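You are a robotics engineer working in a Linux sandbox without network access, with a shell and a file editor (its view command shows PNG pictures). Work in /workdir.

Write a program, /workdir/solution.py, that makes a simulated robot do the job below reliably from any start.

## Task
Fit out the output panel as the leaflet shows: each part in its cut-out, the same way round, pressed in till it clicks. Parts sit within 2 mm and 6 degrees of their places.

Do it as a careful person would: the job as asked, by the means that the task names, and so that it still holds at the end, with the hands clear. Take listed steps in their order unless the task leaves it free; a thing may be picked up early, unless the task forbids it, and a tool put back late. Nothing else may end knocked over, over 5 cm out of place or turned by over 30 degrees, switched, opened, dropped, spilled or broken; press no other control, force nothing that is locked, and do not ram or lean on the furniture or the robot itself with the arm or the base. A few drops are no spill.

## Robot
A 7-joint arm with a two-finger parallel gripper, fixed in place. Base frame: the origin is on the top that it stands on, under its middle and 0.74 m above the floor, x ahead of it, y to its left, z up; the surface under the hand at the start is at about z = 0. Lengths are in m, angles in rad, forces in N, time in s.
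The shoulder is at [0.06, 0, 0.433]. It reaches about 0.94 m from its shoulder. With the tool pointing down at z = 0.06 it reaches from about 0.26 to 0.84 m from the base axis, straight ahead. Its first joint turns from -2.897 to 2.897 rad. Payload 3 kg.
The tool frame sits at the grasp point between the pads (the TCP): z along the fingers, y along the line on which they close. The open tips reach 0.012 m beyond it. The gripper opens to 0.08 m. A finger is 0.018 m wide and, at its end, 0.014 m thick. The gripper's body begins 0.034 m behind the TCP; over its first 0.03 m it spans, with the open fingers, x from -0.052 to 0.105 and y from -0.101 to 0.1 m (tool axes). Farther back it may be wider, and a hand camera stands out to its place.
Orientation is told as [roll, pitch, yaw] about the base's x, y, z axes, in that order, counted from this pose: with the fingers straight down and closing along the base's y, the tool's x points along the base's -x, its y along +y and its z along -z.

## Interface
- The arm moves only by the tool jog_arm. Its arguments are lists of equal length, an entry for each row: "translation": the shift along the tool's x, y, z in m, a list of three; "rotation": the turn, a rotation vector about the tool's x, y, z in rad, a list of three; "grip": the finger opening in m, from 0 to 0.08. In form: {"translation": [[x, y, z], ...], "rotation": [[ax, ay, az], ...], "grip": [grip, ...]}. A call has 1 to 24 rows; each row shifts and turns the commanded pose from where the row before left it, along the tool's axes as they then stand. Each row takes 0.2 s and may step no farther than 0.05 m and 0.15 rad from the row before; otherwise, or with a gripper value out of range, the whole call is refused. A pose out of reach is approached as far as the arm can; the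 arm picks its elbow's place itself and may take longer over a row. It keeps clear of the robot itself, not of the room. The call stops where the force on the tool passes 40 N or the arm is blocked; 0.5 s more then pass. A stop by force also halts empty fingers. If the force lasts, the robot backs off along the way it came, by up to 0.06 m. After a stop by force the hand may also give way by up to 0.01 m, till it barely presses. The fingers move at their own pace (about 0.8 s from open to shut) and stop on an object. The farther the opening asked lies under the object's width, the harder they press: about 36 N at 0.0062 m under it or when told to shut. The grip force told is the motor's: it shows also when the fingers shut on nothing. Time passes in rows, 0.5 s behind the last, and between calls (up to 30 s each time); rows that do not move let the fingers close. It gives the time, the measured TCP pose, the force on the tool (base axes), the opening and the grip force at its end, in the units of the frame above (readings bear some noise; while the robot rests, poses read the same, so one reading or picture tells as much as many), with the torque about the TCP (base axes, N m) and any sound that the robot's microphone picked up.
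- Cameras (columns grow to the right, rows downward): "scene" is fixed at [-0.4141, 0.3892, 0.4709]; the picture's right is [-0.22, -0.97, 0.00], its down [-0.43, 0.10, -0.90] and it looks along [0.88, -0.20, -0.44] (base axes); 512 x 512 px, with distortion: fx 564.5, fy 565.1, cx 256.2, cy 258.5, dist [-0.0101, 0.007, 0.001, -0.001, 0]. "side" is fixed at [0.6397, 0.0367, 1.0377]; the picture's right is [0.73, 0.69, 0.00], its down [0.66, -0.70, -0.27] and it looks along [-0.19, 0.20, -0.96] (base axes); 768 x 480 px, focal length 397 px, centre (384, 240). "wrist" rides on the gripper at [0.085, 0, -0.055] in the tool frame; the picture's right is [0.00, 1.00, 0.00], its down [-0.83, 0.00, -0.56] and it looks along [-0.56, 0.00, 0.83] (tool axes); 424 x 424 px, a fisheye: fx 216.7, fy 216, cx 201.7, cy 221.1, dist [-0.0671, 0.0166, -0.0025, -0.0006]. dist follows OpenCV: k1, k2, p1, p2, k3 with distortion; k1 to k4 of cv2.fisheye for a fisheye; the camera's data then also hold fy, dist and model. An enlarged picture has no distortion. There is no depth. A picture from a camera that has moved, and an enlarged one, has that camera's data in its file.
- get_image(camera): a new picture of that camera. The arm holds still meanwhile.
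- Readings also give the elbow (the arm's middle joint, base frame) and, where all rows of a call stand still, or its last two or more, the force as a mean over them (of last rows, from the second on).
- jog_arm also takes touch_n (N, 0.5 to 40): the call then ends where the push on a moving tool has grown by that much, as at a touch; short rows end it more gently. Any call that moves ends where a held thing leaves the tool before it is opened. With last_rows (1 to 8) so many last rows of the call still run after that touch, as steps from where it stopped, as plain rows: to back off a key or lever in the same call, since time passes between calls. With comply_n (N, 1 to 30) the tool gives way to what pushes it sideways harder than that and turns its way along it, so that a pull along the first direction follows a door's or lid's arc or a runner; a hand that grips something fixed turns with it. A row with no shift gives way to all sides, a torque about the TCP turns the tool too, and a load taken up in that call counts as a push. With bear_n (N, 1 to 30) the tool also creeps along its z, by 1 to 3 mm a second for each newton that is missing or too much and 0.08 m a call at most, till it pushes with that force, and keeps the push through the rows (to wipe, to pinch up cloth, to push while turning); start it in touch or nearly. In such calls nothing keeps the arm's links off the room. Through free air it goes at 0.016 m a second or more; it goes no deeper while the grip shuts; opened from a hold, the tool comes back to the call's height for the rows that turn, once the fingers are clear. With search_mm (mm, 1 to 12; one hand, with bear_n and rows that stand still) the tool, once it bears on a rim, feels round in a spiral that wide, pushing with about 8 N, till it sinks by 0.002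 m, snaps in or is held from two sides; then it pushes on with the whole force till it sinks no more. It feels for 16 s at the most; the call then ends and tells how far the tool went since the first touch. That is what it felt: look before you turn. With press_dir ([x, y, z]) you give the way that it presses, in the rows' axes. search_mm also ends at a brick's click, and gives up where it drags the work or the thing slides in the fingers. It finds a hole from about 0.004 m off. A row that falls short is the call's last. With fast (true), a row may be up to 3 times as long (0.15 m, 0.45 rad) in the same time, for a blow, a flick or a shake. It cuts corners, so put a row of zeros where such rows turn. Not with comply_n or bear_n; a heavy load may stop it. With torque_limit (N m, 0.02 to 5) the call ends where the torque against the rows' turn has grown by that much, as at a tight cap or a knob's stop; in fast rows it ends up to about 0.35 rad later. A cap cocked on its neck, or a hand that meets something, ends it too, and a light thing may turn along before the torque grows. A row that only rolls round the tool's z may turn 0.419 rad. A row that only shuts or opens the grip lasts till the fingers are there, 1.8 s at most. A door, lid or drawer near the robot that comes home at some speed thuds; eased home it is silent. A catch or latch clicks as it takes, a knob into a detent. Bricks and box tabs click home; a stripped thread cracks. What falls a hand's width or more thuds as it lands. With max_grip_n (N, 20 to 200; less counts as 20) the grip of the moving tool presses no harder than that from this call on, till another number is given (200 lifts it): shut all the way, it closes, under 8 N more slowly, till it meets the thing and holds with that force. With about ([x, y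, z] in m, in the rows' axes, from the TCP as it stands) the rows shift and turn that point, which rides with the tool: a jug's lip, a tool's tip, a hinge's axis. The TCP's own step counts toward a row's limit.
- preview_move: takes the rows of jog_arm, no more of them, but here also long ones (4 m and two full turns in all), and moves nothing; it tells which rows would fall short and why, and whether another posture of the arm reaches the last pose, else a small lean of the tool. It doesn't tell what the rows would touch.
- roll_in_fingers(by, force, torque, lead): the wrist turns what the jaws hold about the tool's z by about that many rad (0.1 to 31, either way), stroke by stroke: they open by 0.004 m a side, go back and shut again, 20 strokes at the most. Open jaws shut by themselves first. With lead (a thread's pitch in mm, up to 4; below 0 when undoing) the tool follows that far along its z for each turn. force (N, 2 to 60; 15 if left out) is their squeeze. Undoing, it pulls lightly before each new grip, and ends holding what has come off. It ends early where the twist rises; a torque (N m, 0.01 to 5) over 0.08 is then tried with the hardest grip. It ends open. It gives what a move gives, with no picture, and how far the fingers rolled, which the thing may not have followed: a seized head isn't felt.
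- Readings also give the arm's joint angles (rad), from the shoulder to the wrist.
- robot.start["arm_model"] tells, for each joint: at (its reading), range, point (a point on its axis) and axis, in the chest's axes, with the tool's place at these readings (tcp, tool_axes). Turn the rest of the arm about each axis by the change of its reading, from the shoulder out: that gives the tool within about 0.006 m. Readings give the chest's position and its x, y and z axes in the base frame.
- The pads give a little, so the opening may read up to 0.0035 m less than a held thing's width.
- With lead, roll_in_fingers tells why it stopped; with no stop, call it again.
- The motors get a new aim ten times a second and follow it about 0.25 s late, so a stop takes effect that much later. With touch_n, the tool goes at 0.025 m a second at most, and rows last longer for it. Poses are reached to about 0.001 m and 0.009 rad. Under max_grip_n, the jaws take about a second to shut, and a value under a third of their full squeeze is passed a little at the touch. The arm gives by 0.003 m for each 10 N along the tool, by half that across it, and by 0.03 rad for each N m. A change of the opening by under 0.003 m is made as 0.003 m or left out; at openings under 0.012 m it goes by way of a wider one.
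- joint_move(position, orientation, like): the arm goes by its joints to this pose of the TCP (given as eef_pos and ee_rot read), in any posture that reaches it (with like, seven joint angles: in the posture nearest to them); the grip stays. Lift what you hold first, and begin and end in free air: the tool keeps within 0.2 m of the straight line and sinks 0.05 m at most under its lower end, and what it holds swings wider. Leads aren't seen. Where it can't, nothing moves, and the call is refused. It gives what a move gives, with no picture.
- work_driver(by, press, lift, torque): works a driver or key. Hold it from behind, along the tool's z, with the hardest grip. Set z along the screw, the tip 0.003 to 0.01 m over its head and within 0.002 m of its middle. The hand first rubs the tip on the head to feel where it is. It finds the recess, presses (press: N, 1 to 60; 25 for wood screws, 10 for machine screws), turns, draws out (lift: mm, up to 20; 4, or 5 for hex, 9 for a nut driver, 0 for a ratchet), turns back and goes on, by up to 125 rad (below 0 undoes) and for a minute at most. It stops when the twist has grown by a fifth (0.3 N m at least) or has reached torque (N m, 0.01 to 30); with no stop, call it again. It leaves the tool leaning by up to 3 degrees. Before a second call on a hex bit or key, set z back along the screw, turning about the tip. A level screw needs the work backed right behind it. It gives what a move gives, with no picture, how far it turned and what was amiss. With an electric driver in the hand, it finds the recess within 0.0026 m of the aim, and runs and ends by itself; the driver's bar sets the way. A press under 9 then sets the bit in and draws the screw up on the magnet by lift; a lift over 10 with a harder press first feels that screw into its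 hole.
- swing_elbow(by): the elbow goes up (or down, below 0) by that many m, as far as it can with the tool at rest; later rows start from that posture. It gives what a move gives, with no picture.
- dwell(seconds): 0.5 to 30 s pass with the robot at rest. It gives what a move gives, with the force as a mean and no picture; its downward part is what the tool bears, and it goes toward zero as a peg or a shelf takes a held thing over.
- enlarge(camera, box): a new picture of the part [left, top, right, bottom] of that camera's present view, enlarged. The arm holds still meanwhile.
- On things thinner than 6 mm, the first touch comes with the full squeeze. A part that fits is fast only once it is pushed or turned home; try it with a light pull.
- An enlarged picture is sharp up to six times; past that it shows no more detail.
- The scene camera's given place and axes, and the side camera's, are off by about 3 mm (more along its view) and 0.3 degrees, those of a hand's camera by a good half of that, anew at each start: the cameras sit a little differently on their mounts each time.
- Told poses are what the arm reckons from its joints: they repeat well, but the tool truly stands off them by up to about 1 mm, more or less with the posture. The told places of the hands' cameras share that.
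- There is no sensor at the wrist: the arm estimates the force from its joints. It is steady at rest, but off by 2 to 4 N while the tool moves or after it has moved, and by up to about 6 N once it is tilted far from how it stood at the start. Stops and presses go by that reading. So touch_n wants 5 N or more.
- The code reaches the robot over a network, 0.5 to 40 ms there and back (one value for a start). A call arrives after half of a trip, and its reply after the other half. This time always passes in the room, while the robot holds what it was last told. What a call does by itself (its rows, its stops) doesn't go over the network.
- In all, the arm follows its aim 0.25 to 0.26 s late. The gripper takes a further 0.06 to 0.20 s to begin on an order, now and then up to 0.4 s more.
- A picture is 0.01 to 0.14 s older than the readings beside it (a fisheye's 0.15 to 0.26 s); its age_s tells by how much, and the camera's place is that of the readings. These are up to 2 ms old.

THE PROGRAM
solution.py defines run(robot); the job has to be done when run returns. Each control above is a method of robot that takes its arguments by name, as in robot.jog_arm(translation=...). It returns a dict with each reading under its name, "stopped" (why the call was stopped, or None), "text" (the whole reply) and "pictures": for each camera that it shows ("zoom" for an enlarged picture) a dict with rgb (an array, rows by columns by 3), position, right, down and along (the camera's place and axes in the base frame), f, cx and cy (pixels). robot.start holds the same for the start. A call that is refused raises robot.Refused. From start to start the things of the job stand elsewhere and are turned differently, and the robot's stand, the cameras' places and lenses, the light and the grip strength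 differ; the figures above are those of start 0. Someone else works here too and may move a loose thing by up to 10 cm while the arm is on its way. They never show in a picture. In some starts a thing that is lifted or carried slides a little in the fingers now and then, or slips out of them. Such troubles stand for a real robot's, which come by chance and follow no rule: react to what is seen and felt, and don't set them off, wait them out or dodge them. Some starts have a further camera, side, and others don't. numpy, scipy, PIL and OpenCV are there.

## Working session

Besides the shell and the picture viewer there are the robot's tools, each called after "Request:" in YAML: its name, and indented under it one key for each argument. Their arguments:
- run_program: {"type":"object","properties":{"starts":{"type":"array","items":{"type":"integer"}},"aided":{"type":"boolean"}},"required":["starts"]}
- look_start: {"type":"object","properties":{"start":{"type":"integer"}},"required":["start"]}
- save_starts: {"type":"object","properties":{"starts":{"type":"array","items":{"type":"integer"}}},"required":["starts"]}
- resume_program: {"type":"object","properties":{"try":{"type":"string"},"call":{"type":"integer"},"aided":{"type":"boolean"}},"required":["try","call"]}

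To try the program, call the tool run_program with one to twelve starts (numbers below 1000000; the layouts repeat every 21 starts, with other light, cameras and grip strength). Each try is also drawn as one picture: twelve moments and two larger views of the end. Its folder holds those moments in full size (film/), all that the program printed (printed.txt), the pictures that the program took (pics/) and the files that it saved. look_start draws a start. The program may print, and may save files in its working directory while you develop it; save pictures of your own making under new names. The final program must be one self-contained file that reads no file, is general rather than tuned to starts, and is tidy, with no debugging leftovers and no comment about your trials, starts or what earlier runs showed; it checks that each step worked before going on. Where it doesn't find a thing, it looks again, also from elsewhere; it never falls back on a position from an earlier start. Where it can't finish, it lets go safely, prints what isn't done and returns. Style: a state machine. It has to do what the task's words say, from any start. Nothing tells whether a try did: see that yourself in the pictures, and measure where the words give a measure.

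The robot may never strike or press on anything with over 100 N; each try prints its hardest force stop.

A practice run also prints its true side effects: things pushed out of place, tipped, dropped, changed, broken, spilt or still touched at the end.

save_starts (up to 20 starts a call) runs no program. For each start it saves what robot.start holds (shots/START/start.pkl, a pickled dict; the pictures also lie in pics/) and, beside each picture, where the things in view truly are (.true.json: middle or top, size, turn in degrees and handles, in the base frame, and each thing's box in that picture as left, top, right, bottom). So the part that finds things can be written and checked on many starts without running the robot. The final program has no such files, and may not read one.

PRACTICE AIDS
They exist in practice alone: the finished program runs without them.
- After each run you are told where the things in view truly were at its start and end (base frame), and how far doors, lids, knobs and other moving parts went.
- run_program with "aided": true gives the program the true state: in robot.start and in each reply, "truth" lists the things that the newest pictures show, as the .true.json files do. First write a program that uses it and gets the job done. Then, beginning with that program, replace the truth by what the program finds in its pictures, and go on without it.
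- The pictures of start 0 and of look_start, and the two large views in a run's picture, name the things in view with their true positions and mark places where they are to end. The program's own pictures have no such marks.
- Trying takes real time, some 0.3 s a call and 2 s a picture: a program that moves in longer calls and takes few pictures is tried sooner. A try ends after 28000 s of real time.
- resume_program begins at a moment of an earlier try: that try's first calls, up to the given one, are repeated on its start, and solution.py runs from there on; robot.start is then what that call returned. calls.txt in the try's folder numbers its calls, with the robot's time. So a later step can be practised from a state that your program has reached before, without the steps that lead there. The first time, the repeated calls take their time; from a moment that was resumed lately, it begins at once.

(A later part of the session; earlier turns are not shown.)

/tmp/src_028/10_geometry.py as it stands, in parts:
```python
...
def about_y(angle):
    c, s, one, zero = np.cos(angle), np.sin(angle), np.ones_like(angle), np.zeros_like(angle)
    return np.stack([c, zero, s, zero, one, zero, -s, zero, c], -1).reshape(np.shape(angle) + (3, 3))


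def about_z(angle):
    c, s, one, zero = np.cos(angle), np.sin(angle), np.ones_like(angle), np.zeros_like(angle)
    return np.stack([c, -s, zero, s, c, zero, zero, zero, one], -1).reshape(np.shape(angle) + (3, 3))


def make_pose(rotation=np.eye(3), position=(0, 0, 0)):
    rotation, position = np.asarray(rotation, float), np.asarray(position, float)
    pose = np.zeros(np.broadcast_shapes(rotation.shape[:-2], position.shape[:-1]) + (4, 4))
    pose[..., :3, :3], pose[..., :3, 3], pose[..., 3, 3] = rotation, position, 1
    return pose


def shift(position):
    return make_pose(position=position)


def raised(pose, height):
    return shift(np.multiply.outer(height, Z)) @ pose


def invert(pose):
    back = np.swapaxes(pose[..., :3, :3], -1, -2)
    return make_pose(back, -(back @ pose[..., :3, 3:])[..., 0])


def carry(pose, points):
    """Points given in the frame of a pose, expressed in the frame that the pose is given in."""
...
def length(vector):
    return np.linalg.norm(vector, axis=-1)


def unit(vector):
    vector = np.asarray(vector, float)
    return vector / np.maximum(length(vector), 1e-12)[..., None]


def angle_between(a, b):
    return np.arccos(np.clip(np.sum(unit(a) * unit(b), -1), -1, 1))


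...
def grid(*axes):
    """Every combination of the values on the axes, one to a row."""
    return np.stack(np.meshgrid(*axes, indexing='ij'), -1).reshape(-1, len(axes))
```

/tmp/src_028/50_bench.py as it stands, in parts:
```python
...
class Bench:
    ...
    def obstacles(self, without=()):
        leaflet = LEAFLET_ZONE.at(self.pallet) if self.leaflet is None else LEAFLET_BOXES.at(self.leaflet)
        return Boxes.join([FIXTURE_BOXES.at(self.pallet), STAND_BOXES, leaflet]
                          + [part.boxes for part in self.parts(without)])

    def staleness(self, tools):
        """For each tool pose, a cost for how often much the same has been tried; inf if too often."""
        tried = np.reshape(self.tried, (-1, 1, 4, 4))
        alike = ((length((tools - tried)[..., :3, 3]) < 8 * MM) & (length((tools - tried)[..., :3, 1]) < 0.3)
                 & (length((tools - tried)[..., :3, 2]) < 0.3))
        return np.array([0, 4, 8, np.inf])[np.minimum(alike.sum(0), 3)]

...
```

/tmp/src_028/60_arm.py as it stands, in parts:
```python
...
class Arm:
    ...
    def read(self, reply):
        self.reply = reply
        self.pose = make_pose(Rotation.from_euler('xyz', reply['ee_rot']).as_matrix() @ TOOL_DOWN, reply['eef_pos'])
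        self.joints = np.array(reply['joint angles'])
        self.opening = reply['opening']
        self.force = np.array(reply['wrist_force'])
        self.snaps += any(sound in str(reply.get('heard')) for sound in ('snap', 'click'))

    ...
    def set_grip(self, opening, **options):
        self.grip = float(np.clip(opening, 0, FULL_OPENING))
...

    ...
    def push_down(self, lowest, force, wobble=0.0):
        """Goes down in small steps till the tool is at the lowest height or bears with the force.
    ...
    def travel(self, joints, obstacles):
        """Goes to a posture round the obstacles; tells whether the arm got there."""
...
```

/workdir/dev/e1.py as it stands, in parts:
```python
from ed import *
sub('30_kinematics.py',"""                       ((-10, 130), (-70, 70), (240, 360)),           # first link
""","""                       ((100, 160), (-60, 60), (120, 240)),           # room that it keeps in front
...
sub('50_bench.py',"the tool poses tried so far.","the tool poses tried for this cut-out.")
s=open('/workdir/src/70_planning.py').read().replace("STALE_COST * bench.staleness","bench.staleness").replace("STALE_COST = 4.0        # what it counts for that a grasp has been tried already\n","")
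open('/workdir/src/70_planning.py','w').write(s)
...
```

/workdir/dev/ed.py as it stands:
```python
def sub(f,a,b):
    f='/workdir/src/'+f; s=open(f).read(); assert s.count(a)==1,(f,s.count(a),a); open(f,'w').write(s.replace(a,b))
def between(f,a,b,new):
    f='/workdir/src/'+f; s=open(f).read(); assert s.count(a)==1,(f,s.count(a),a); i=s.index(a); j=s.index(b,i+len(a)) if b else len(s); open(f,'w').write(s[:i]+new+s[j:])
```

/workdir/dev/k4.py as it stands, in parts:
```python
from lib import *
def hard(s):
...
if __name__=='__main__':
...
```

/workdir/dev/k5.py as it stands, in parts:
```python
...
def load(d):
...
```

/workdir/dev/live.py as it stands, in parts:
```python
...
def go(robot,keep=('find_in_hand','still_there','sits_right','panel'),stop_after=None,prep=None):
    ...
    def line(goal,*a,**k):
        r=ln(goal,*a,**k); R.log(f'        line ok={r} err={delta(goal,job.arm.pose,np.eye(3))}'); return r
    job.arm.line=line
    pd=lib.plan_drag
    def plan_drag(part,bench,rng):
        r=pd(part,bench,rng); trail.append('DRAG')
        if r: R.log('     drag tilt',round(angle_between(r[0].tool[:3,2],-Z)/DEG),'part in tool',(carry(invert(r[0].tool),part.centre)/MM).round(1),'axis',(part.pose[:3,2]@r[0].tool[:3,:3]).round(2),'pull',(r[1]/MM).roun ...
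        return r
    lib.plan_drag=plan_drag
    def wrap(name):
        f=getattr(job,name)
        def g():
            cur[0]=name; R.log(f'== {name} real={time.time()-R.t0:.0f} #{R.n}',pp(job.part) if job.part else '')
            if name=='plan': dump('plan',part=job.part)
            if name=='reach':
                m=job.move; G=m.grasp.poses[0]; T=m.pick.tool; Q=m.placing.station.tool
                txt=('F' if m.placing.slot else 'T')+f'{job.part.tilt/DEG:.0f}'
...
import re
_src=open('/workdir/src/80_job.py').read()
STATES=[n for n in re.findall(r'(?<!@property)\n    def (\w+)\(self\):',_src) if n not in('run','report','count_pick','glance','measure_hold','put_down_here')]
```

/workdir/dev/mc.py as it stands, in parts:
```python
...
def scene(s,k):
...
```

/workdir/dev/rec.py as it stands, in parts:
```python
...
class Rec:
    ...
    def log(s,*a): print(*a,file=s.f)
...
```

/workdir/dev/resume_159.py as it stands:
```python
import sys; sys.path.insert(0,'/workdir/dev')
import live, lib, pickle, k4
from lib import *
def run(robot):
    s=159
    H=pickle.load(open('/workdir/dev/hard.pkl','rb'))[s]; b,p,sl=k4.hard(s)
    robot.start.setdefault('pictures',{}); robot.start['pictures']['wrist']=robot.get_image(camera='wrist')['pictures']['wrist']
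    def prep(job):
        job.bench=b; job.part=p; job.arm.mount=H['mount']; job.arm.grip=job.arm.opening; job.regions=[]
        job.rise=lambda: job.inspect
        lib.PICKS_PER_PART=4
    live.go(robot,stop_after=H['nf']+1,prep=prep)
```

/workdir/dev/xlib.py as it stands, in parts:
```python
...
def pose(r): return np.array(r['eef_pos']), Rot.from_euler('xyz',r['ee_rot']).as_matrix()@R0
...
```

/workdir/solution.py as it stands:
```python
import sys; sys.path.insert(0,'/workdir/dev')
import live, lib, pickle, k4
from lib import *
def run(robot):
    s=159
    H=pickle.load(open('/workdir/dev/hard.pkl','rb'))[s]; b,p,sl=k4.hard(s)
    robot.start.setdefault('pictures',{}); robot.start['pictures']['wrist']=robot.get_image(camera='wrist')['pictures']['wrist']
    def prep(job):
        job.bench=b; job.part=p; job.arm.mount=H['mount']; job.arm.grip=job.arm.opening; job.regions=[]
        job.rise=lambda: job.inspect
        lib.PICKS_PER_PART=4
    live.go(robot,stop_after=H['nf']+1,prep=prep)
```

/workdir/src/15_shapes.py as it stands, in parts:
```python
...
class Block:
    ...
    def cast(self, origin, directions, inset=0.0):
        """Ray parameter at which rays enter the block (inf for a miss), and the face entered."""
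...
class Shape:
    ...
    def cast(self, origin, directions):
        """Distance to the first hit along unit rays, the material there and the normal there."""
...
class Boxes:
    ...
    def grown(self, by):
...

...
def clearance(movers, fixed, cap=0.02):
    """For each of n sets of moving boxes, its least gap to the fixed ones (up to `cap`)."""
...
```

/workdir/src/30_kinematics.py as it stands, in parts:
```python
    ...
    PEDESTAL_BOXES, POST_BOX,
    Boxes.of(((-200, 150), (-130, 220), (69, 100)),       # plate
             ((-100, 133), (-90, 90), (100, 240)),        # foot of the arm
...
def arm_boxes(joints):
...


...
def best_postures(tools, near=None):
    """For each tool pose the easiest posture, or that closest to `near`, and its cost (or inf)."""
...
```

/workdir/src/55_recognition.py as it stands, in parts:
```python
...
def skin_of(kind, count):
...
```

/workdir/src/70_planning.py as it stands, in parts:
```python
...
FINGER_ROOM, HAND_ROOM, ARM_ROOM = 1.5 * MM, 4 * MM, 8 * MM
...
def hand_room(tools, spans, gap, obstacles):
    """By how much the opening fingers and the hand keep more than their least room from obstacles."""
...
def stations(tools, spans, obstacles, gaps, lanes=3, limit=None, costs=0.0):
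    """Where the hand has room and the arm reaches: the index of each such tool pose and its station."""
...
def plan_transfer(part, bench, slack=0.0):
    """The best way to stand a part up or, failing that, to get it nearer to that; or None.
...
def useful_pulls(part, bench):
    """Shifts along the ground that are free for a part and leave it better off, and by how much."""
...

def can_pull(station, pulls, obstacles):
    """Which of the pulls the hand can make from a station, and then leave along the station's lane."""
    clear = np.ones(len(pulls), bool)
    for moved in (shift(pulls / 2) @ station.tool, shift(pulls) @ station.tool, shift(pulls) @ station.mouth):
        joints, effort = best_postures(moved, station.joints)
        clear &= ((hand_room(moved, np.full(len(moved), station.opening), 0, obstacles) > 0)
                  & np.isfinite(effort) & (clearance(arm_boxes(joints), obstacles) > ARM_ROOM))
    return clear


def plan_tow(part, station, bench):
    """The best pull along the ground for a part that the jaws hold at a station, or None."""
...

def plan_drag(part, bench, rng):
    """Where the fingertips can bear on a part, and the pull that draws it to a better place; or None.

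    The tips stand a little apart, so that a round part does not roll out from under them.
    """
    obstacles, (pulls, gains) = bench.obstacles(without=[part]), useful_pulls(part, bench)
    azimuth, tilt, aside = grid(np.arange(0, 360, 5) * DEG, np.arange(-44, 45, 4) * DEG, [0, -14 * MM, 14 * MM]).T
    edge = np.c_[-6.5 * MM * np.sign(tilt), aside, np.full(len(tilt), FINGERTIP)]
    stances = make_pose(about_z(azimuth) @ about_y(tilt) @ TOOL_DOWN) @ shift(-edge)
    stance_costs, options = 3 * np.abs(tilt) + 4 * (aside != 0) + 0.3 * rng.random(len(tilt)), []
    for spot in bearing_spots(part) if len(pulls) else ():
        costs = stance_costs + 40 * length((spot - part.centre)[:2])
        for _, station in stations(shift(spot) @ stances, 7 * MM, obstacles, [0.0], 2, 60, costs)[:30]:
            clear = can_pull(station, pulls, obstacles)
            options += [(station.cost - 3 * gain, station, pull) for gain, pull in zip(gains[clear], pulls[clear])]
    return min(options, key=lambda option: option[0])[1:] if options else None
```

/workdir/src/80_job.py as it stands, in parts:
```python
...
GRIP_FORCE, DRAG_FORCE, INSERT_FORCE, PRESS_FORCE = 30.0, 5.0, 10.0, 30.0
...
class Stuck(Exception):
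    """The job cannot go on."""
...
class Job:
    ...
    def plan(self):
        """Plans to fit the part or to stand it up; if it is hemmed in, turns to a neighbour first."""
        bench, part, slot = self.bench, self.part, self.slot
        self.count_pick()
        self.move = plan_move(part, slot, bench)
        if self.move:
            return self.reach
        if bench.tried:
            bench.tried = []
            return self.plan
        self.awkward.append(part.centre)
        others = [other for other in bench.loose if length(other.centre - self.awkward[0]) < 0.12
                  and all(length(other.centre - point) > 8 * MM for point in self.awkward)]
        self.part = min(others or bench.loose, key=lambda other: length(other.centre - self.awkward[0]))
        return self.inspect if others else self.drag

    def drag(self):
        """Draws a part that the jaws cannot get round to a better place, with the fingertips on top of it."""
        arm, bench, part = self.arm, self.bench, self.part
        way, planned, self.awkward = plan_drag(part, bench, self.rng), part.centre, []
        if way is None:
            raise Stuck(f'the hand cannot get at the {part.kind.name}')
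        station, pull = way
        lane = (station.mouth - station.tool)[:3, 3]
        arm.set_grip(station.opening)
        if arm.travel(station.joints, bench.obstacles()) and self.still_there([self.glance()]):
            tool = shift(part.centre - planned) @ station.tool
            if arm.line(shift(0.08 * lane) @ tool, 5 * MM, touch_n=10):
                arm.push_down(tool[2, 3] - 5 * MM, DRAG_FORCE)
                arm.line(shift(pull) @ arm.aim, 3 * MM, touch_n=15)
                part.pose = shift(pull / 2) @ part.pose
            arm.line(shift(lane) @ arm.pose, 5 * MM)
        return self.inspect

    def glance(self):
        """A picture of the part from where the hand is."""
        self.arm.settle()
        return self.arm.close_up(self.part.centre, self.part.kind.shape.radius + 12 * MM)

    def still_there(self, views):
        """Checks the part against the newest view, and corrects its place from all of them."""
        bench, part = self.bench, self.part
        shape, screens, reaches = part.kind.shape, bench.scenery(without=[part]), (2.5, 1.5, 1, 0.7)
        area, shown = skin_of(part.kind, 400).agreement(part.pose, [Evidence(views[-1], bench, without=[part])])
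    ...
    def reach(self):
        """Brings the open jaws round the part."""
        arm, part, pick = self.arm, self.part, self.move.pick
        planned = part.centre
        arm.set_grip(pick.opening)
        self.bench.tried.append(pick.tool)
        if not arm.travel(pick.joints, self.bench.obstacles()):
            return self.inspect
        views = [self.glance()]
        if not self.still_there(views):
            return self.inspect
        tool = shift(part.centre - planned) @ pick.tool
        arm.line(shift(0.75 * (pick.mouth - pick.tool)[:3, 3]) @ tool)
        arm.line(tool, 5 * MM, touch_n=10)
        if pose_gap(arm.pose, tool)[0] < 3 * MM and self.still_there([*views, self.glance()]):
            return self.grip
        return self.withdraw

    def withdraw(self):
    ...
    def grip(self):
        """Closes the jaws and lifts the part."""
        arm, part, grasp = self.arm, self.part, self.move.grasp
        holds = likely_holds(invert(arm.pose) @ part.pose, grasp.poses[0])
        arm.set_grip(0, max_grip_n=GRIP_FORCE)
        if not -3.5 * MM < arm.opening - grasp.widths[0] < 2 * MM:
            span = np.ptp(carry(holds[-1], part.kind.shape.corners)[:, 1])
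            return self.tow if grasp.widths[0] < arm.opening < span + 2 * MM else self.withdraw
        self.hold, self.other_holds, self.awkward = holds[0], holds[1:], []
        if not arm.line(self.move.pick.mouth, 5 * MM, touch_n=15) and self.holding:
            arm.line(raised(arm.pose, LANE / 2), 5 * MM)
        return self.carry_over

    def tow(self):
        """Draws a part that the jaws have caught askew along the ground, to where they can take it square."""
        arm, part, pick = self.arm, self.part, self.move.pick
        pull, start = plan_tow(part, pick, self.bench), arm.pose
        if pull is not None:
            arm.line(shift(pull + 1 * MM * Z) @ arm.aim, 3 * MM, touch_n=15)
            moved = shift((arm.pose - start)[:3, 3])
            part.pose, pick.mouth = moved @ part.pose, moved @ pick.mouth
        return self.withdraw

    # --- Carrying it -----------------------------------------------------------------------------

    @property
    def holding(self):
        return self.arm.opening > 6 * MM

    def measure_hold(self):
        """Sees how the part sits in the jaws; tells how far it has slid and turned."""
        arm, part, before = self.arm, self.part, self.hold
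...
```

```bash
cd /workdir/dev; export OMP_NUM_THREADS=1 OPENBLAS_NUM_THREADS=1; python - <<'E'
from ed import *
between('70_planning.py','def can_pull(station, pulls, obstacles):',None,'''def pinching_stances(part):
    """Yields sets of tool poses, with spans and costs, in which the jaws get hold of some end of a part."""
    azimuth, tilt, out = grid(np.arange(0, 360, 6) * DEG, np.arange(-66, 67, 6) * DEG, np.arange(0, 25, 4) * MM).T
    stances = make_pose(about_z(azimuth)) @ make_pose(about_y(tilt) @ TOOL_DOWN, np.outer(out * np.sign(tilt), X))
    surface = carry(part.pose, np.vstack([skin_of(part.kind, 400).points.T, part.kind.shape.corners]))
    for height in np.arange(-4, 15, 6) * MM:
        tools = shift(part.centre + height * Z) @ stances
        x, y, z = np.moveaxis(carry(invert(tools), surface), -1, 0)
        at_pads, round_pads = (np.array([np.where(within, side * y, -1).max(1) for side in (1, -1)])
                               for within in ((abs(x) < 6 * MM) & (z < 10 * MM), (abs(x) < 11 * MM) & (z < 15 * MM)))
        middle, taper = (at_pads[0] - at_pads[1]) / 2, (round_pads - at_pads).max(0)
        spans = 2 * np.abs(y - middle[:, None]).max(1)
        firm = (at_pads.sum(0) > 8 * MM) & (taper < 3.5 * MM) & (spans < FULL_OPENING - 6 * MM) & (z.min(1) > -30 * MM)
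        costs = 3 * np.abs(tilt) + 100 * out + 700 * taper
        yield tools[firm] @ shift(np.outer(middle[firm], Y)), spans[firm], costs[firm]


def bearing_stances(part):
    """Yields sets of tool poses, with spans and costs, in which the fingertips bear on top of a part.

    They bear on level places over its body, so that it does not tip, and never on a control.
    They stand a little apart, so that a round part does not roll out from under them.
    """
    kind, back, spots = part.kind, invert(part.pose), []
    if np.isfinite(kind.ledge) and part.tilt < 60 * DEG:
        return
    azimuth, tilt, aside = grid(np.arange(0, 360, 5) * DEG, np.arange(-44, 45, 4) * DEG, [0, -14 * MM, 14 * MM]).T
    edge = np.c_[-6.5 * MM * np.sign(tilt), aside, np.full(len(tilt), FINGERTIP)]
    stances = make_pose(about_z(azimuth) @ about_y(tilt) @ TOOL_DOWN) @ shift(-edge)
    across = [np.linspace(-1, 1, 3) * (1 if kind.round else side / 2 - 3) for side in np.resize(kind.body, 2)]
    above = carry(part.pose, grid(*across, np.linspace(5, kind.neck - 2, 3)) * MM) + 0.1 * Z
    depth, _, normal = kind.shape.cast(carry(back, above), np.tile(-back[:3, 2], (len(above), 1)))
    for spot in (above - np.outer(np.minimum(depth, 1), Z))[normal @ back[:3, 2] > 0.96]:
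        if all(length(spot - other) > 5 * MM for other in spots):
            spots.append(spot)
            off_centre = length((spot - part.centre)[:2])
            yield shift(spot) @ stances, 7 * MM, 3 * np.abs(tilt) + 4 * (aside != 0) + 40 * off_centre


@dataclass
class Drag:
    """A pull along the ground from a station, with the part in the jaws or under the fingertips."""
    station: Station
    pull: np.ndarray
    pinched: bool


def plan_drag(part, bench):
    """The best way to draw a part that cannot be picked up to a better place, or None."""
    obstacles, (pulls, gains) = bench.obstacles(without=[part]).grown(-1.2 * MM), useful_pulls(part, bench)
    options = []
    for pinched, stances in ((True, pinching_stances(part)), (False, bearing_stances(part))) if len(pulls) else ():
        for tools, spans, costs in stances:
            costs = costs + (0 if pinched else 8) + bench.staleness(tools)
            for _, station in stations(tools, spans, obstacles, [2.5 * MM * pinched], 3, 60, costs)[:30]:
                clear = can_pull(station, pulls, obstacles)
                options += [(station.cost - 3 * gain, Drag(station, pull, pinched))
                            for gain, pull in zip(gains[clear], pulls[clear])]
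    return min(options, key=lambda option: option[0])[1] if options else None
''')
sub('70_planning.py','''def pinching_stances(part):''','''def can_pull(station, pulls, obstacles):
    """Which of the pulls the hand can make from a station, and then leave along the station's lane."""
    clear = np.ones(len(pulls), bool)
    for moved in (shift(pulls / 2) @ station.tool, shift(pulls) @ station.tool, shift(pulls) @ station.mouth):
        joints, effort = best_postures(moved, station.joints)
        clear &= ((hand_room(moved, np.full(len(moved), station.opening), 0, obstacles) > 0)
                  & np.isfinite(effort) & (clearance(arm_boxes(joints), obstacles) > ARM_ROOM))
    return clear


def pinching_stances(part):''')
sub('80_job.py','''            span = np.ptp(carry(holds[-1], part.kind.shape.corners)[:, 1])
            return self.tow if grasp.widths[0] < arm.opening < span + 2 * MM else self.withdraw
''','''            return self.withdraw
''')
between('80_job.py','    def tow(self):','    # --- Carrying it','')
sub('80_job.py','''        if bench.tried:
            bench.tried = []
            return self.plan
        self.awkward.append''','''        self.awkward.append''')
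between('80_job.py','    def drag(self):','    def glance(self):','''    def drag(self):
        """Draws a part that cannot be picked up along the ground to a better place."""
        arm, bench, part = self.arm, self.bench, self.part
        way, planned, self.awkward = plan_drag(part, bench), part.centre, []
        if way is None and not bench.tried:
            raise Stuck(f'the hand cannot get at the {part.kind.name}')
        if way is None:
            bench.tried = []
            return self.plan
        station, lane = way.station, (way.station.mouth - way.station.tool)[:3, 3]
        arm.set_grip(station.opening)
        bench.tried.append(station.tool)
        if not arm.travel(station.joints, bench.obstacles()) or not self.still_there([self.glance()]):
            return self.inspect
        tool = shift(part.centre - planned) @ station.tool
        if arm.line(tool if way.pinched else raised(tool, 4 * MM), 5 * MM, touch_n=10):
            if way.pinched:
                arm.set_grip(0, max_grip_n=GRIP_FORCE)
            else:
                arm.push_down(tool[2, 3] - 5 * MM, DRAG_FORCE)
            arm.line(shift(way.pull) @ arm.aim, 3 * MM, touch_n=15)
            arm.set_grip(station.opening)
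            part.pose = shift(way.pull / 2) @ part.pose
        arm.line(shift(lane) @ arm.pose, 5 * MM)
        return self.inspect

''')
s=open('live.py').read()
i=s.index('    def plan_drag('); j=s.index('    lib.plan_drag=')
s=s[:i]+'''    def plan_drag(part,bench):
        r=pd(part,bench); trail.append('DRAG' if not (r and r.pinched) else 'PINCH')
        if r: R.log('     drag pinched',r.pinched,'tilt',round(angle_between(r.station.tool[:3,2],-Z)/DEG),'part in tool',(carry(invert(r.station.tool),part.centre)/MM).round(1),'axis',(part.pose[:3,2]@r.station.tool[:3,:3]).round(2),'pull',(r.pull/MM).round(),'lane',unit((r.station.mouth-r.station.tool)[:3,3]).round(1))
        return r
'''+s[j:]
open('live.py','w').write(s)
E
cat > u4.py <<'E'
from u1 import *
import k4, mc
def sim(b,p,sl):
    out=[]
    for k in range(3):
        t=time.time(); d=plan_drag(p,b); t=time.time()-t
        if not d: return out+['NODRAG']
        st,pull=d.station,d.pull; out.append(f'{"PINCH" if d.pinched else "bear"} tilt{angle_between(st.tool[:3,2],-Z)/DEG:.0f} op{st.opening/MM:.0f} lane{unit((st.mouth-st.tool)[:3,3])[2]:.1f} pull{(pull@b.pallet[:3,:3]/MM)[:2].round()} c{st.cost:.1f} {t:.0f}s'); p.pose=shift(pull)@p.pose
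        if plan_transfer(p,b): return out+['OK']
    return out+['NEVER']
if __name__=='__main__':
  if sys.argv[1]=='hard':
    for s in (127,85,138,159): print(s,sim(*k4.hard(s)))
  else:
    C=pickle.load(open('mc.pkl','rb'))
    for i in [14,32,36,50,51,62,66,67,72,139,140,169,171,207,213,217,227,257,276,327,342,343,354,367,371,380,389,446,448,456,472,479,492,506,512,515,532,540,550,553,579,584,590,593,595][int(sys.argv[1])::2]:
        s,k,p=C[i]; b,part=mc.scene(s,k); part.pose=p
        print(i,s,part.kind.name.split()[-1],f't{part.tilt/DEG:.0f}',f'{length(part.centre-SHOULDER):.3f}',*(sim(b,part,SLOTS[k])),flush=True)
E
python u4.py hard; (python u4.py 0 > u3_0.txt & python u4.py 1 > u3_1.txt; wait); cat u3_0.txt u3_1.txt | grep -v '[0-9] NODRAG'| cut -c1-170
```

```text
127 ['bear tilt40 op7 lane1.0 pull[-48.  13.] c15.0 3s', 'OK']
85 ['bear tilt36 op7 lane1.0 pull[-4. 14.] c14.2 2s', 'bear tilt36 op7 lane1.0 pull[-11.  11.] c17.9 2s', 'bear tilt40 op7 lane1.0 pull[-50.  -0.] c19.2 2s', 'OK']
138 ['PINCH tilt60 op75 lane0.5 pull[ 35. -35.] c9.8 2s', 'OK']
159 ['PINCH tilt60 op70 lane0.5 pull[ 35. -35.] c6.2 2s', 'OK']
66 8 meter t0 0.881 bear tilt24 op7 lane1.0 pull[-13. -48.] c13.9 3s OK
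72 13 switch t85 0.965 bear tilt40 op7 lane1.0 pull[-29.  -8.] c14.3 5s OK
140 13 switch t85 0.968 bear tilt40 op7 lane1.0 pull[-43. -25.] c18.5 5s OK
354 2 switch t170 0.967 bear tilt40 op7 lane1.0 pull[-50.  -0.] c18.4 4s OK
448 8 meter t0 0.904 bear tilt40 op7 lane1.0 pull[-13. -48.] c14.8 3s OK
472 9 meter t0 0.898 bear tilt20 op7 lane1.0 pull[ -8. -29.] c13.2 3s OK
550 7 switch t85 0.926 bear tilt36 op7 lane1.0 pull[13.  7.] c14.2 2s bear tilt40 op7 lane1.0 pull[-15.   0.] c14.4 3s NODRAG
590 9 meter t0 0.973 bear tilt40 op7 lane1.0 pull[-48. -13.] c18.7 4s OK
32 18 meter t0 0.963 bear tilt32 op7 lane1.0 pull[-13. -48.] c14.2 5s OK
67 4 meter t83 0.967 PINCH tilt36 op56 lane1.0 pull[-43. -25.] c6.7 5s OK
169 4 meter t83 0.972 bear tilt40 op7 lane1.0 pull[-25. -43.] c14.7 5s OK
207 7 module t84 0.963 PINCH tilt36 op42 lane1.0 pull[-35.  35.] c7.1 5s OK
343 1 breaker t84 0.953 bear tilt44 op7 lane1.0 pull[-25. -43.] c18.3 2s OK
367 10 switch t85 0.962 PINCH tilt42 op40 lane1.0 pull[-43. -25.] c7.9 5s OK
380 9 meter t0 0.965 bear tilt44 op7 lane1.0 pull[-35. -35.] c16.3 4s OK
446 21 breaker t84 0.858 bear tilt32 op7 lane1.0 pull[ 25. -43.] c14.0 2s OK
479 3 module t180 0.965 PINCH tilt36 op31 lane1.0 pull[-43. -25.] c6.0 5s OK
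540 14 switch t0 0.940 PINCH tilt36 op43 lane1.0 pull[-29.   8.] c5.9 1s OK
553 13 module t84 0.960 PINCH tilt42 op45 lane1.0 pull[-48. -13.] c8.2 4s OK
584 2 switch t170 0.959 PINCH tilt36 op48 lane1.0 pull[-43. -25.] c5.7 5s OK
```

```bash
cd /workdir/dev; export OMP_NUM_THREADS=1 OPENBLAS_NUM_THREADS=1; python - <<'E'
from ed import *
between('70_planning.py','def plan_drag(part, bench):',None,'''def plan_drag(part, bench):
    """The best way to draw a part that cannot be picked up to a better place, or None."""
    obstacles, (pulls, gains) = bench.obstacles(without=[part]).grown(-1.2 * MM), useful_pulls(part, bench)
    options = []
    for pinched, stances, gap in (True, pinching_stances(part), 2.5 * MM), (False, bearing_stances(part), 0.0):
        for tools, spans, costs in stances if len(pulls) else ():
            for _, station in stations(tools, spans, obstacles, [gap], 2, 300, costs + bench.staleness(tools))[:60]:
                clear = can_pull(station, pulls, obstacles)
                options += [(station.cost - 3 * gain, Drag(station, pull, pinched))
                            for gain, pull in zip(gains[clear], pulls[clear])]
    return min(options, key=lambda option: option[0])[1] if options else None
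''')
sub('70_planning.py','''7 * MM, 3 * np.abs(tilt) + 4 * (aside != 0) + 40 * off_centre''','''7 * MM, 8 + 3 * np.abs(tilt) + 4 * (aside != 0) + 40 * off_centre''')
sub('80_job.py','''arm.line(tool if way.pinched else raised(tool, 4 * MM), 5 * MM, touch_n=10)''','''arm.line(tool if way.pinched else shift(0.08 * lane) @ tool, 5 * MM, touch_n=10)''')
E
python u4.py hard; (python u4.py 0 > u3_0.txt & python u4.py 1 > u3_1.txt; wait); cat u3_0.txt u3_1.txt | grep -v '[0-9] NODRAG'| cut -c1-170
```

```text
127 ['bear tilt40 op7 lane1.0 pull[-48.  13.] c15.0 3s', 'OK']
85 ['bear tilt36 op7 lane1.0 pull[-4. 14.] c14.2 2s', 'bear tilt36 op7 lane1.0 pull[-11.  11.] c17.9 2s', 'bear tilt40 op7 lane1.0 pull[-50.  -0.] c19.2 2s', 'OK']
138 ['PINCH tilt60 op75 lane0.5 pull[ 35. -35.] c9.8 2s', 'OK']
159 ['PINCH tilt60 op70 lane0.5 pull[ 35. -35.] c6.2 2s', 'OK']
66 8 meter t0 0.881 bear tilt24 op7 lane1.0 pull[-13. -48.] c13.9 4s OK
72 13 switch t85 0.965 bear tilt40 op7 lane1.0 pull[-29.  -8.] c14.3 5s OK
140 13 switch t85 0.968 bear tilt40 op7 lane1.0 pull[-43. -25.] c18.5 5s OK
354 2 switch t170 0.967 bear tilt40 op7 lane1.0 pull[-50.  -0.] c18.4 5s OK
448 8 meter t0 0.904 bear tilt40 op7 lane1.0 pull[-13. -48.] c14.8 4s OK
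472 9 meter t0 0.898 bear tilt20 op7 lane1.0 pull[ -8. -29.] c13.2 4s OK
550 7 switch t85 0.926 bear tilt36 op7 lane1.0 pull[13.  7.] c14.2 3s bear tilt40 op7 lane1.0 pull[-15.   0.] c14.4 3s NODRAG
590 9 meter t0 0.973 bear tilt40 op7 lane1.0 pull[-48. -13.] c18.7 5s OK
32 18 meter t0 0.963 bear tilt32 op7 lane1.0 pull[-13. -48.] c14.2 6s OK
67 4 meter t83 0.967 PINCH tilt36 op56 lane1.0 pull[-43. -25.] c6.7 5s OK
169 4 meter t83 0.972 bear tilt40 op7 lane1.0 pull[-25. -43.] c14.7 5s OK
207 7 module t84 0.963 PINCH tilt36 op42 lane1.0 pull[-35.  35.] c7.1 5s OK
343 1 breaker t84 0.953 bear tilt44 op7 lane1.0 pull[-25. -43.] c18.3 3s OK
367 10 switch t85 0.962 PINCH tilt42 op40 lane1.0 pull[-43. -25.] c7.9 5s OK
380 9 meter t0 0.965 bear tilt44 op7 lane1.0 pull[-35. -35.] c16.3 5s OK
446 21 breaker t84 0.858 bear tilt32 op7 lane1.0 pull[ 25. -43.] c14.0 2s OK
479 3 module t180 0.965 PINCH tilt36 op31 lane1.0 pull[-43. -25.] c6.0 6s OK
540 14 switch t0 0.940 PINCH tilt36 op43 lane1.0 pull[-29.   8.] c5.9 1s OK
553 13 module t84 0.960 PINCH tilt42 op45 lane1.0 pull[-48. -13.] c8.2 6s OK
584 2 switch t170 0.959 PINCH tilt36 op48 lane1.0 pull[-43. -25.] c5.7 7s OK
```

```bash
cd /workdir; sed -i '/PICKS_PER_PART/d' dev/resume_159.py; cp dev/resume_159.py solution.py; head -3 runs/031_start138/calls.txt; tail -3 runs/029_start138/calls.txt; head -5 runs/031_start138/log.txt | cut -c1-150; for d in runs/03[0-6]*; do echo $d $(head -1 $d/calls.txt) $(wc -l < $d/calls.txt); done
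```

```text
1 1.4 s jog_arm
2 2.5 s dwell
3 2.5 s get_image
234 264.4 s dwell
235 264.4 s enlarge
236 270.8 s jog_arm
== inspect real=0 #0 outlet(-248.1,-155.3,13.9 t0)
  #1 joint_move t=265.4 real=0+0.6 {} [0.1937, 0.134, 0.1446] F=[2.0, 2.6, -0.7] op=0.0577 dq=0.01 q=[0.86, 0.37, -0.45, 2.76, -2.37, -0.37, -0.35] 
  #2 dwell t=266.4 real=1+0.6 {'seconds': 0.5} [0.1937, 0.1342, 0.1446] F=[2.2, 2.5, -0.8] op=0.0577 {'mean force': [2.11, 2.62, -0.75]}
  #3 enlarge t=None real=1+0.4 {'camera': 'wrist', 'box': [160, 177, 246, 264]} None F=None op=None {'4.69 times; it has an f, cx and cy of its own': 
  #4 joint_move t=269.0 real=2+1.5 {} [0.4586, 0.2068, 0.2297] F=[-0.3, 0.0, -1.1] op=0.0577 dq=0.01 q=[0.65, 0.09, -0.24, 2.63, -1.18, 0.24, -1.71] 
runs/030_start127 1 1.4 s jog_arm 526
runs/031_start138 1 1.4 s jog_arm 712
runs/032_start1 1 0.9 s jog_arm 163
runs/033_start127 1 1.4 s jog_arm 811
runs/034_start127 1 1.4 s jog_arm 570
runs/035_start127 1 1.4 s jog_arm 658
runs/036_start85 1 1.1 s jog_arm 766
```

Request:
resume_program:
  try: "038_start159"
  call: 184

```text
start 159: the program ran to its end; ended at 563 s after 267 calls; force stops 0; side effects: none; picture: runs/040_start159/film.png
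truly, at the start (base frame, m): mains outlet middle [0.019, 0.326, 0.028], turned 3.0 degrees; mains outlet middle [0.171, 0.157, 0.024], turned -38.0 degrees; volt meter middle [0.694, 0.362, 0.027], turned -96.0 degrees; charging module middle [0.705, 0.273, 0.019], turned 157.0 degrees; rocker switch middle [0.621, 0.147, 0.014], turned -111.0 degrees; reset breaker middle [0.512, 0.263, 0.024], turned -177.0 degrees; pilot lamp middle [0.629, 0.42, 0.015], turned -19.0 degrees; panel leaflet middle [0.336, 0.562, 0.133], turned 4.0 degrees; output panel middle [0.355, 0.29, 0.042], turned 0.0 degrees
truly, at the end (base frame, m): mains outlet middle [0.265, 0.288, 0.038], turned 0.0 degrees; mains outlet middle [0.323, 0.288, 0.038], turned 0.0 degrees; volt meter middle [0.694, 0.362, 0.027], turned -96.0 degrees; charging module middle [0.705, 0.273, 0.019], turned 157.0 degrees; rocker switch middle [0.621, 0.147, 0.014], turned -111.0 degrees; reset breaker middle [0.512, 0.263, 0.024], turned -178.0 degrees; pilot lamp middle [0.629, 0.42, 0.015], turned -19.0 degrees; output panel middle [0.355, 0.29, 0.042], turned 0.0 degrees; output panel pallet middle [0.355, 0.29, 0.023], turned 0.0 degrees; panel leaflet middle [0.336, 0.562, 0.133], turned 4.0 degrees
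Fitted: mains outlet
Not fitted: volt meter, charging module, rocker switch, pilot lamp, reset breaker
PINCH PINCH PINCH outT0 LOSE@carry_over outT0 outF0 real=276
```

```bash
cd /workdir; cut -c1-200 runs/040_start159/log.txt | grep -v "joint_move\|dwell\|enlarge" | head -100
```

```text
== inspect real=0 #0 outlet(-231.2,-159.8,13.7 t0)
     found 3 views ['outlet(-231.6,-159.8,13.3 t0)'] left [] 1.9s
== plan real=7 #9 outlet(-231.6,-159.8,13.3 t0)
== drag real=9 #9 outlet(-231.6,-159.8,13.3 t0)
     drag pinched True tilt 60 part in tool [-12.1   0.    7. ] axis [ 0.86 -0.   -0.5 ] pull [ 35. -35.   0.] lane [0.9 0.  0.5]
  #10 jog_arm t=223.1 real=11+3.1 {'n': 1, 'g': 0.0697} [0.234, 0.1593, 0.1249] F=[1.3, 0.3, 1.0] op=0.0697 {'mean force': [1.26, 0.26, 0.91]}
     fit part n=1 free=110000 d=[ 0.04 -0.11  0.06 -0.    0.   -0.  ] sup=0.85
     still_there True 112/364
  #15 jog_arm t=234.2 real=18+2.2 {'touch_n': 10, 'n': 13, 'g': 0.0697} [0.1243, 0.1303, 0.0277] F=[1.8, 1.9, 1.6] op=0.0697 {'stopped': "stopped in row 13: the force on the tool changed by as much as
        line ok=False err=[ 0.98 -0.11  0.3  -0.03  0.1  -0.06]
  #16 jog_arm t=237.2 real=20+1.7 {'n': 12, 'g': 0.0697} [0.1769, 0.1309, 0.0586] F=[-0.5, 2.5, 0.1] op=0.0697 
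        line ok=True err=[ 0.64  0.6   0.9  -0.09 -0.06  0.15]
== inspect real=22 #16 outlet(-231.7,-160.0,13.3 t0)
     found 3 views ['outlet(-231.6,-159.9,13.7 t0)'] left [] 0.6s
== plan real=30 #26 outlet(-231.6,-159.9,13.7 t0)
== drag real=32 #26 outlet(-231.6,-159.9,13.7 t0)
     drag pinched True tilt 54 part in tool [-6.6  0.8 14.7] axis [ 0.81 -0.   -0.59] pull [ 43. -25.   0.] lane [0.8 0.  0.6]
  #27 jog_arm t=253.8 real=34+2.1 {'n': 1, 'g': 0.0713} [0.2043, 0.2106, 0.1244] F=[1.5, -0.1, -1.0] op=0.0697 {'mean force': [1.42, -0.12, -0.98]}
     fit part n=1 free=110000 d=[ 0.01 -0.01  0.01  0.   -0.   -0.  ] sup=0.96
     still_there True 49/216
  #32 jog_arm t=264.7 real=40+2.2 {'touch_n': 10, 'n': 13, 'g': 0.0713} [0.1326, 0.1296, 0.0284] F=[1.4, 1.9, 1.4] op=0.0697 {'stopped': "stopped in row 13: the force on the tool changed by as much as
        line ok=False err=[ 1.17 -0.04  0.57  0.07  0.03  0.08]
  #33 jog_arm t=267.6 real=42+1.8 {'n': 12, 'g': 0.0713} [0.1813, 0.1293, 0.0636] F=[0.2, 2.5, -0.3] op=0.0697 
        line ok=True err=[ 0.16 -0.3  -0.07 -0.07 -0.11  0.15]
== inspect real=44 #33 outlet(-231.6,-159.9,13.7 t0)
     found 3 views ['outlet(-231.7,-160.1,13.6 t0)'] left [] 0.6s
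== plan real=52 #43 outlet(-231.7,-160.1,13.6 t0)
== drag real=54 #43 outlet(-231.7,-160.1,13.6 t0)
     drag pinched True tilt 60 part in tool [-4.1  4.1 20.9] axis [ 0.86 -0.   -0.5 ] pull [ 43. -25.   0.] lane [ 0.9 -0.1  0.5]
  #44 jog_arm t=284.5 real=56+2.1 {'n': 1, 'g': 0.0768} [0.2046, 0.2106, 0.125] F=[1.2, -0.1, -1.6] op=0.0768 {'mean force': [1.17, -0.14, -1.56]}
     fit part n=1 free=110000 d=[ 0.08  0.06  0.14  0.   -0.    0.  ] sup=0.94
     still_there True 240/735
  #49 jog_arm t=294.8 real=62+1.8 {'touch_n': 10, 'n': 13, 'g': 0.0768} [0.1397, 0.1245, 0.0279] F=[1.0, 2.4, 1.7] op=0.0768 
        line ok=True err=[ 1.03 -0.08  0.17  0.04 -0.19 -0.12]
  #50 jog_arm t=297.3 real=64+1.9 {'max_grip_n': 30.0, 'n': 1, 'g': 0.0} [0.1393, 0.1237, 0.0275] F=[0.7, 2.6, 1.9] op=0.0453 {'mean force': [0.9, 2.5, 1.87]}
  #51 jog_arm t=301.2 real=66+4.1 {'touch_n': 15, 'n': 17, 'g': 0.0} [0.182, 0.0992, 0.0287] F=[-0.3, 2.3, 0.8] op=0.0453 
        line ok=True err=[ 0.03 -0.38  0.97  0.04 -0.19 -0.12]
  #52 jog_arm t=302.2 real=70+0.8 {'n': 1, 'g': 0.0768} [0.1819, 0.0992, 0.0286] F=[-0.3, 2.3, 0.7] op=0.0773 {'mean force': [-0.26, 2.38, 0.68]}
  #53 jog_arm t=305.3 real=71+1.7 {'n': 13, 'g': 0.0768} [0.2326, 0.0938, 0.0591] F=[-0.3, 2.4, -0.2] op=0.0773 
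        line ok=True err=[-0.98  0.03  0.5   0.    0.   -0.06]
== inspect real=72 #53 outlet(-210.1,-172.5,13.6 t0)
     found 3 views ['outlet(-203.0,-185.5,13.7 t0)'] left [] 0.8s
== plan real=81 #63 outlet(-203.0,-185.5,13.7 t0)
== reach real=81 #63 outlet(-203.0,-185.5,13.7 t0)
     move T0 w=46 open=58 at=[21.  0. 29.] tw=0 tilt 50->50 lean 0 to [ 120. -165.    0.] cost 0.9+1.4 lane=[ 0.8 -0.1  0.6]
  #64 jog_arm t=319.5 real=81+1.2 {'n': 1, 'g': 0.058} [0.2437, 0.1738, 0.1243] F=[1.5, -0.3, -0.5] op=0.0582 {'mean force': [1.39, -0.38, -0.49]}
     fit part n=1 free=110000 d=[ 0.19 -0.35  0.22  0.   -0.   -0.  ] sup=0.96
     still_there True 1573/2051
  #68 jog_arm t=326.4 real=86+0.5 {'n': 1, 'g': 0.058} [0.2058, 0.0946, 0.0571] F=[1.2, 2.0, 1.3] op=0.0582 
        line ok=True err=[-0.49 -0.29 -0.23 -0.07  0.18 -0.02]
  #69 jog_arm t=328.7 real=86+1.3 {'touch_n': 10, 'n': 9, 'g': 0.058} [0.1728, 0.101, 0.0279] F=[2.0, 2.2, 1.3] op=0.0582 
        line ok=True err=[ 0.46  0.07 -0.52 -0.07  0.18 -0.02]
     fit part n=1 free=110000 d=[ 0.03  0.09  0.04  0.    0.   -0.  ] sup=0.92
     fit part n=2 free=111000 d=[-0.05  0.03  0.08  0.   -0.   -0.  ] sup=0.94
     still_there True 1009/1226
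== grip real=89 #71 outlet(-203.4,-185.7,13.6 t0)
  #72 jog_arm t=331.3 real=89+1.2 {'max_grip_n': 30.0, 'n': 1, 'g': 0.0} [0.1727, 0.101, 0.0281] F=[1.8, 2.1, 1.3] op=0.0453 {'mean force': [1.84, 2.08, 1.34]}
  #73 jog_arm t=333.5 real=90+2.2 {'touch_n': 15, 'n': 13, 'g': 0.0} [0.2032, 0.0957, 0.0546] F=[-0.4, 1.0, 0.3] op=0.0398 {'stopped': 'stopped in row 9: the held thing left the tool; the commanded po
        line ok=False err=[-14.76   2.53 -12.37  -0.01   0.11  -0.11]
  #74 jog_arm t=335.4 real=92+1.1 {'n': 7, 'g': 0.0} [0.2027, 0.0956, 0.0844] F=[1.1, 0.7, -1.9] op=0.0 
        line ok=True err=[-0.5  -0.1  -0.2  -0.11 -0.21  0.03]
== carry_over real=93 #74 outlet(-203.4,-185.7,13.6 t0)
     LOSE
== choose real=93 #74 outlet(-203.4,-185.7,13.6 t0)
== search real=93 #74 outlet(-203.4,-185.7,13.6 t0)
     found 12 views ['outlet(-182.2,-189.8,13.5 t1)'] left [array([-106.,  -36.,   72.])] 1.9s
== choose real=107 #92 outlet(-203.4,-185.7,13.6 t0)
== search real=107 #92 outlet(-203.4,-185.7,13.6 t0)
     found 3 views [] left [] 0.2s
== choose real=114 #101 outlet(-203.4,-185.7,13.6 t0)
== search real=114 #101 outlet(-203.4,-185.7,13.6 t0)
     found 12 views ['outlet(-182.8,-189.8,13.6 t1)'] left [array([-71.,  30.,  78.]), array([-108.,   14.,   78.]), array([-225.,  191.,   50.]), array([-125.,    3.,   52.])] 4.4s
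== choose real=131 #120 outlet(-203.4,-185.7,13.6 t0)
== search real=131 #120 outlet(-203.4,-185.7,13.6 t0)
     found 3 views [] left [] 0.2s
== choose real=143 #130 outlet(-203.4,-185.7,13.6 t0)
== search real=143 #130 outlet(-203.4,-185.7,13.6 t0)
     found 3 views [] left [] 0.2s
== choose real=151 #139 outlet(-203.4,-185.7,13.6 t0)
== search real=151 #139 outlet(-203.4,-185.7,13.6 t0)
     found 3 views [] left [array([-226.,  194.,   13.])] 0.5s
== choose real=160 #148 outlet(-203.4,-185.7,13.6 t0)
== search real=160 #148 outlet(-203.4,-185.7,13.6 t0)
     found 3 views [] left [] 0.2s
== choose real=168 #157 outlet(-203.4,-185.7,13.6 t0)
== search real=168 #157 outlet(-203.4,-185.7,13.6 t0)
     found 12 views ['module(350.2,-17.1,19.1 t94)', 'breaker(156.4,-26.6,24.1 t84)', 'switch(266.1,-142.9,14.1 t171?)', 'meter(339.0,72.1,26.7 t1)', 'lamp(274.3,130.1,14.8 t49)'] left [array([ 94., -
== choose real=186 #175 outlet(-203.4,-185.7,13.6 t0)
== inspect real=186 #175 outlet(-182.8,-189.8,13.6 t1)
     found 3 views ['outlet(-182.3,-190.0,13.5 t0)'] left [] 0.5s
== plan real=199 #186 outlet(-182.3,-190.0,13.5 t0)
== reach real=199 #186 outlet(-182.3,-190.0,13.5 t0)
     move T0 w=46 open=58 at=[10.  0. 27.] tw=0 tilt 45->45 lean 0 to [ 120. -165.    0.] cost 0.3+1.2 lane=[0. 0. 1.]
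  #187 jog_arm t=473.5 real=199+1.0 {'n': 1, 'g': 0.058} [0.2283, 0.1319, 0.0957] F=[0.6, 1.2, -0.2] op=0.0582 {'mean force': [0.64, 1.28, -0.11]}
     fit part n=1 free=110000 d=[ 0.03  0.31  0.03  0.   -0.   -0.  ] sup=0.93
     still_there True 1913/2085
  #192 jog_arm t=482.0 real=205+0.5 {'n': 1, 'g': 0.058} [0.182, 0.0987, 0.0712] F=[0.3, 1.1, 1.6] op=0.0582 
        line ok=True err=[-0.26 -0.32 -0.13  0.05  0.01  0.02]
  #193 jog_arm t=484.4 real=205+1.2 {'touch_n': 10, 'n': 9, 'g': 0.058} [0.1829, 0.0989, 0.0262] F=[1.2, 1.0, 2.0] op=0.0582 
        line ok=True err=[ 0.65 -0.08 -0.13  0.04 -0.04  0.02]
```

```bash
cd /workdir/dev; export OMP_NUM_THREADS=1 OPENBLAS_NUM_THREADS=1; python - <<'E'
from ed import *
sub('30_kinematics.py','((-200, 150), (-130, 220), (69, 100)),  ','((-200, 150), (-130, 220), (65, 100)),  ')
E
python u4.py hard; cat p4.py; (python p4.py "list(R)[::2]" > o1.txt & python p4.py "list(R)[1::2]" > o2.txt; wait); cat o1.txt o2.txt | cut -c1-220
```

```text
127 ['bear tilt40 op7 lane1.0 pull[-48.  13.] c15.0 3s', 'OK']
85 ['bear tilt36 op7 lane1.0 pull[-4. 14.] c14.2 2s', 'bear tilt36 op7 lane1.0 pull[-11.  11.] c17.9 2s', 'bear tilt40 op7 lane1.0 pull[-50.  -0.] c19.2 2s', 'OK']
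138 ['NODRAG']
159 ['PINCH tilt60 op70 lane0.5 pull[ 35. -35.] c6.9 2s', 'OK']
from lib import *
R=pickle.load(open('poses.pkl','rb'))
def settle(kind,goal):
    up=goal[2,:3]
    if up[2]>0.9: return make_pose(about_z(np.arctan2(goal[1,0],goal[0,0])),goal[:3,3]*[1,1,0]+Z*carry(goal,kind.shape.corners)[:,2].min())
    return goal
for s in eval(sys.argv[1]):
    D=data(s); b=Bench(D['pallet']); b.leaflet=D['leaflet']; b.loose=[Part(BYNAME[t['name']],p,True) for (t,V),p in zip(D['parts'],R[s])]
    b.loose.sort(key=lambda p:KINDS.index(p.kind)); out=[]; t0=time.time()
    for part,slot in zip(list(b.loose),SLOTS):
        txt=f'{part.kind.name.split()[-1][:3]}{part.tilt/DEG:.0f}:'
        for step in range(4):
            m=plan_move(part,slot,b)
            if m and m.placing.slot: txt+=f'F{m.cost:.0f}'; break
            if not m: txt+='NONE!!!!'; break
            m.goal=m.placing.goal; m.place=m.placing.station; G=invert(m.goal)@m.place.tool; tw=pose_gap(part.pose@G,m.pick.tool)[1]/DEG
            txt+=('ax' if abs(G[2,1])>.5 else '')+(f'tw{tw:.0f}' if tw>1 else '')+f'>{angle_between(m.goal[:3,2],Z)/DEG:.0f}'+('^' if carry(m.goal,part.kind.shape.corners)[:,2].min()>.008 else '')+f'({m.pick.cost:.0f},{m.place.cost%10:.0f}) '
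            part.pose=settle(part.kind,m.goal)
        out.append(txt); b.loose.remove(part); b.fitted[slot]=Part(slot.kind,b.pallet@slot.seat)
    print(s,' | '.join(out),round(time.time()-t0),flush=True)
1 out31:>0(0,1) F2 | out0:F4 | met1:F2 | mod83:>0(1,1) F2 | swi0:F3 | lam86:ax>86(6,4) >0(4,1) F2 | bre55:>0(3,1) F2 3
3 out25:>0(0,1) F2 | out0:F4 | met34:>0(0,1) F2 | mod180:>90(4,2) >0(1,1) F2 | swi85:>0(0,1) F2 | lam48:>0(4,1) F2 | bre83:>0(3,2) F2 4
6 out0:F2 | out0:F4 | met1:F2 | mod83:tw30>0(13,2) F2 | swi84:tw15>4(8,3) F2 | lam85:ax>85(4,4) tw6>0^(6,2) F2 | bre85:ax>85(9,3) >0(5,1) F2 7
8 out0:F2 | out82:>0(0,1) F2 | met27:tw7>0(1,1) F2 | mod84:>0(4,1) F2 | swi133:>90^(1,1) >4(1,3) F2 | lam85:tw5>4^(4,8) F2 | bre83:tw6>0(4,1) F2 5
10 out0:F2 | out0:>0(0,1) F2 | met31:>0(0,1) F2 | mod83:>0(3,2) F2 | swi84:ax>84(6,3) >0(0,1) F2 | lam85:ax>85(5,3) tw4>0(5,2) F2 | bre84:tw15>0(9,2) F2 6
12 out1:F2 | out24:tw17>0(7,1) F2 | met1:F2 | mod94:ax>94(2,3) tw7>4(4,3) F2 | swi170:>90(3,1) >0(1,2) F2 | lam51:>0(4,1) F2 | bre85:ax>85(9,3) tw5>0^(4,2) F2 8
14 out82:tw15>0(7,1) F2 | out0:F3 | met1:F2 | mod89:>0(1,1) F2 | swi0:F4 | lam85:ax>85(5,4) tw6>0^(6,2) F2 | bre84:>0(2,1) F2 3
16 out0:F2 | out0:F4 | met1:F2 | mod180:>90(2,3) >4(1,3) F2 | swi0:F2 | lam86:>4^(4,7) F2 | bre85:tw17>4^(10,9) F2 5
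18 out0:F3 | out0:F5 | met38:>0(0,1) F2 | mod180:>180(2,3) >90(1,2) >0(1,1) F2 | swi0:F2 | lam86:axtw30>86(19,3) >0(5,1) F2 | bre85:axtw5>85(13,3) >0(4,2) F2 10
20 out0:F2 | out0:>0(0,1) F2 | met1:F2 | mod81:>0(1,2) F2 | swi85:>0(1,2) F2 | lam86:tw7>8^(4,1) F2 | bre54:>0(3,1) F2 2
2 out0:F3 | out0:F3 | met1:F2 | mod180:>90(4,2) >0(1,1) F2 | swi170:tw17>90^(11,1) >0(1,2) F2 | lam85:>85(5,3) >0(5,1) F2 | bre84:tw30>4^(14,6) F2 9
4 out0:F2 | out0:F2 | met82:>82(0,3) >0(1,1) F2 | mod83:>0(4,1) F2 | swi0:F2 | lam86:ax>86(6,4) tw7>0^(4,4) F2 | bre83:>4^(3,8) F2 5
7 out26:>0(0,1) F2 | out0:F2 | met1:F2 | mod47:>0(0,1) F2 | swi84:axtw16>84(13,4) >0(0,1) F2 | lam85:tw45>0^(21,4) F2 | bre85:tw45>0(21,1) F2 6
9 out0:F2 | out0:F2 | met1:F2 | mod83:>8(2,5) F2 | swi85:ax>85(6,3) >0(1,2) F2 | lam85:tw15>4^(13,4) F2 | bre82:axtw7>82(12,3) >0(4,2) F2 5
11 out3:F2 | out1:>0(0,1) F2 | met1:F2 | mod83:tw15>0(10,1) F2 | swi85:>0(1,1) F2 | lam80:tw5>0(4,2) F2 | bre85:ax>85(12,4) >0^(3,2) F2 4
13 out0:F3 | out0:>0(0,1) F2 | met1:F2 | mod48:>0(0,1) F2 | swi72:tw46>0(17,1) F2 | lam52:>0(3,1) F2 | bre84:>0(3,2) F2 3
15 out0:F2 | out82:tw15>4(7,3) F2 | met0:F2 | mod180:>90(4,2) >0(1,1) F2 | swi85:>0(1,2) F2 | lam86:>4^(4,7) F2 | bre85:ax>85(9,3) tw5>0^(4,2) F2 7
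17 out0:F2 | out0:F2 | met83:>0(0,2) F2 | mod180:tw15>90(10,2) >0(1,1) F2 | swi39:>0(0,1) F2 | lam87:tw3>0^(6,2) F2 | bre129:>90(2,1) >0^(3,2) F2 6
19 out0:F4 | out0:>0(0,1) F2 | met82:>82(0,3) >0(1,1) F2 | mod81:>0(1,2) F2 | swi1:F3 | lam85:axtw16>85(9,4) >0(5,2) F2 | bre85:ax>85(9,3) >0^(3,1) F2 6
21 out39:>0(0,1) F2 | out82:>0(2,1) F2 | met83:>15(0,8) F2 | mod89:>0(0,1) F2 | swi0:F2 | lam85:tw31>0^(16,2) F2 | bre54:>0(2,2) F2 3
```

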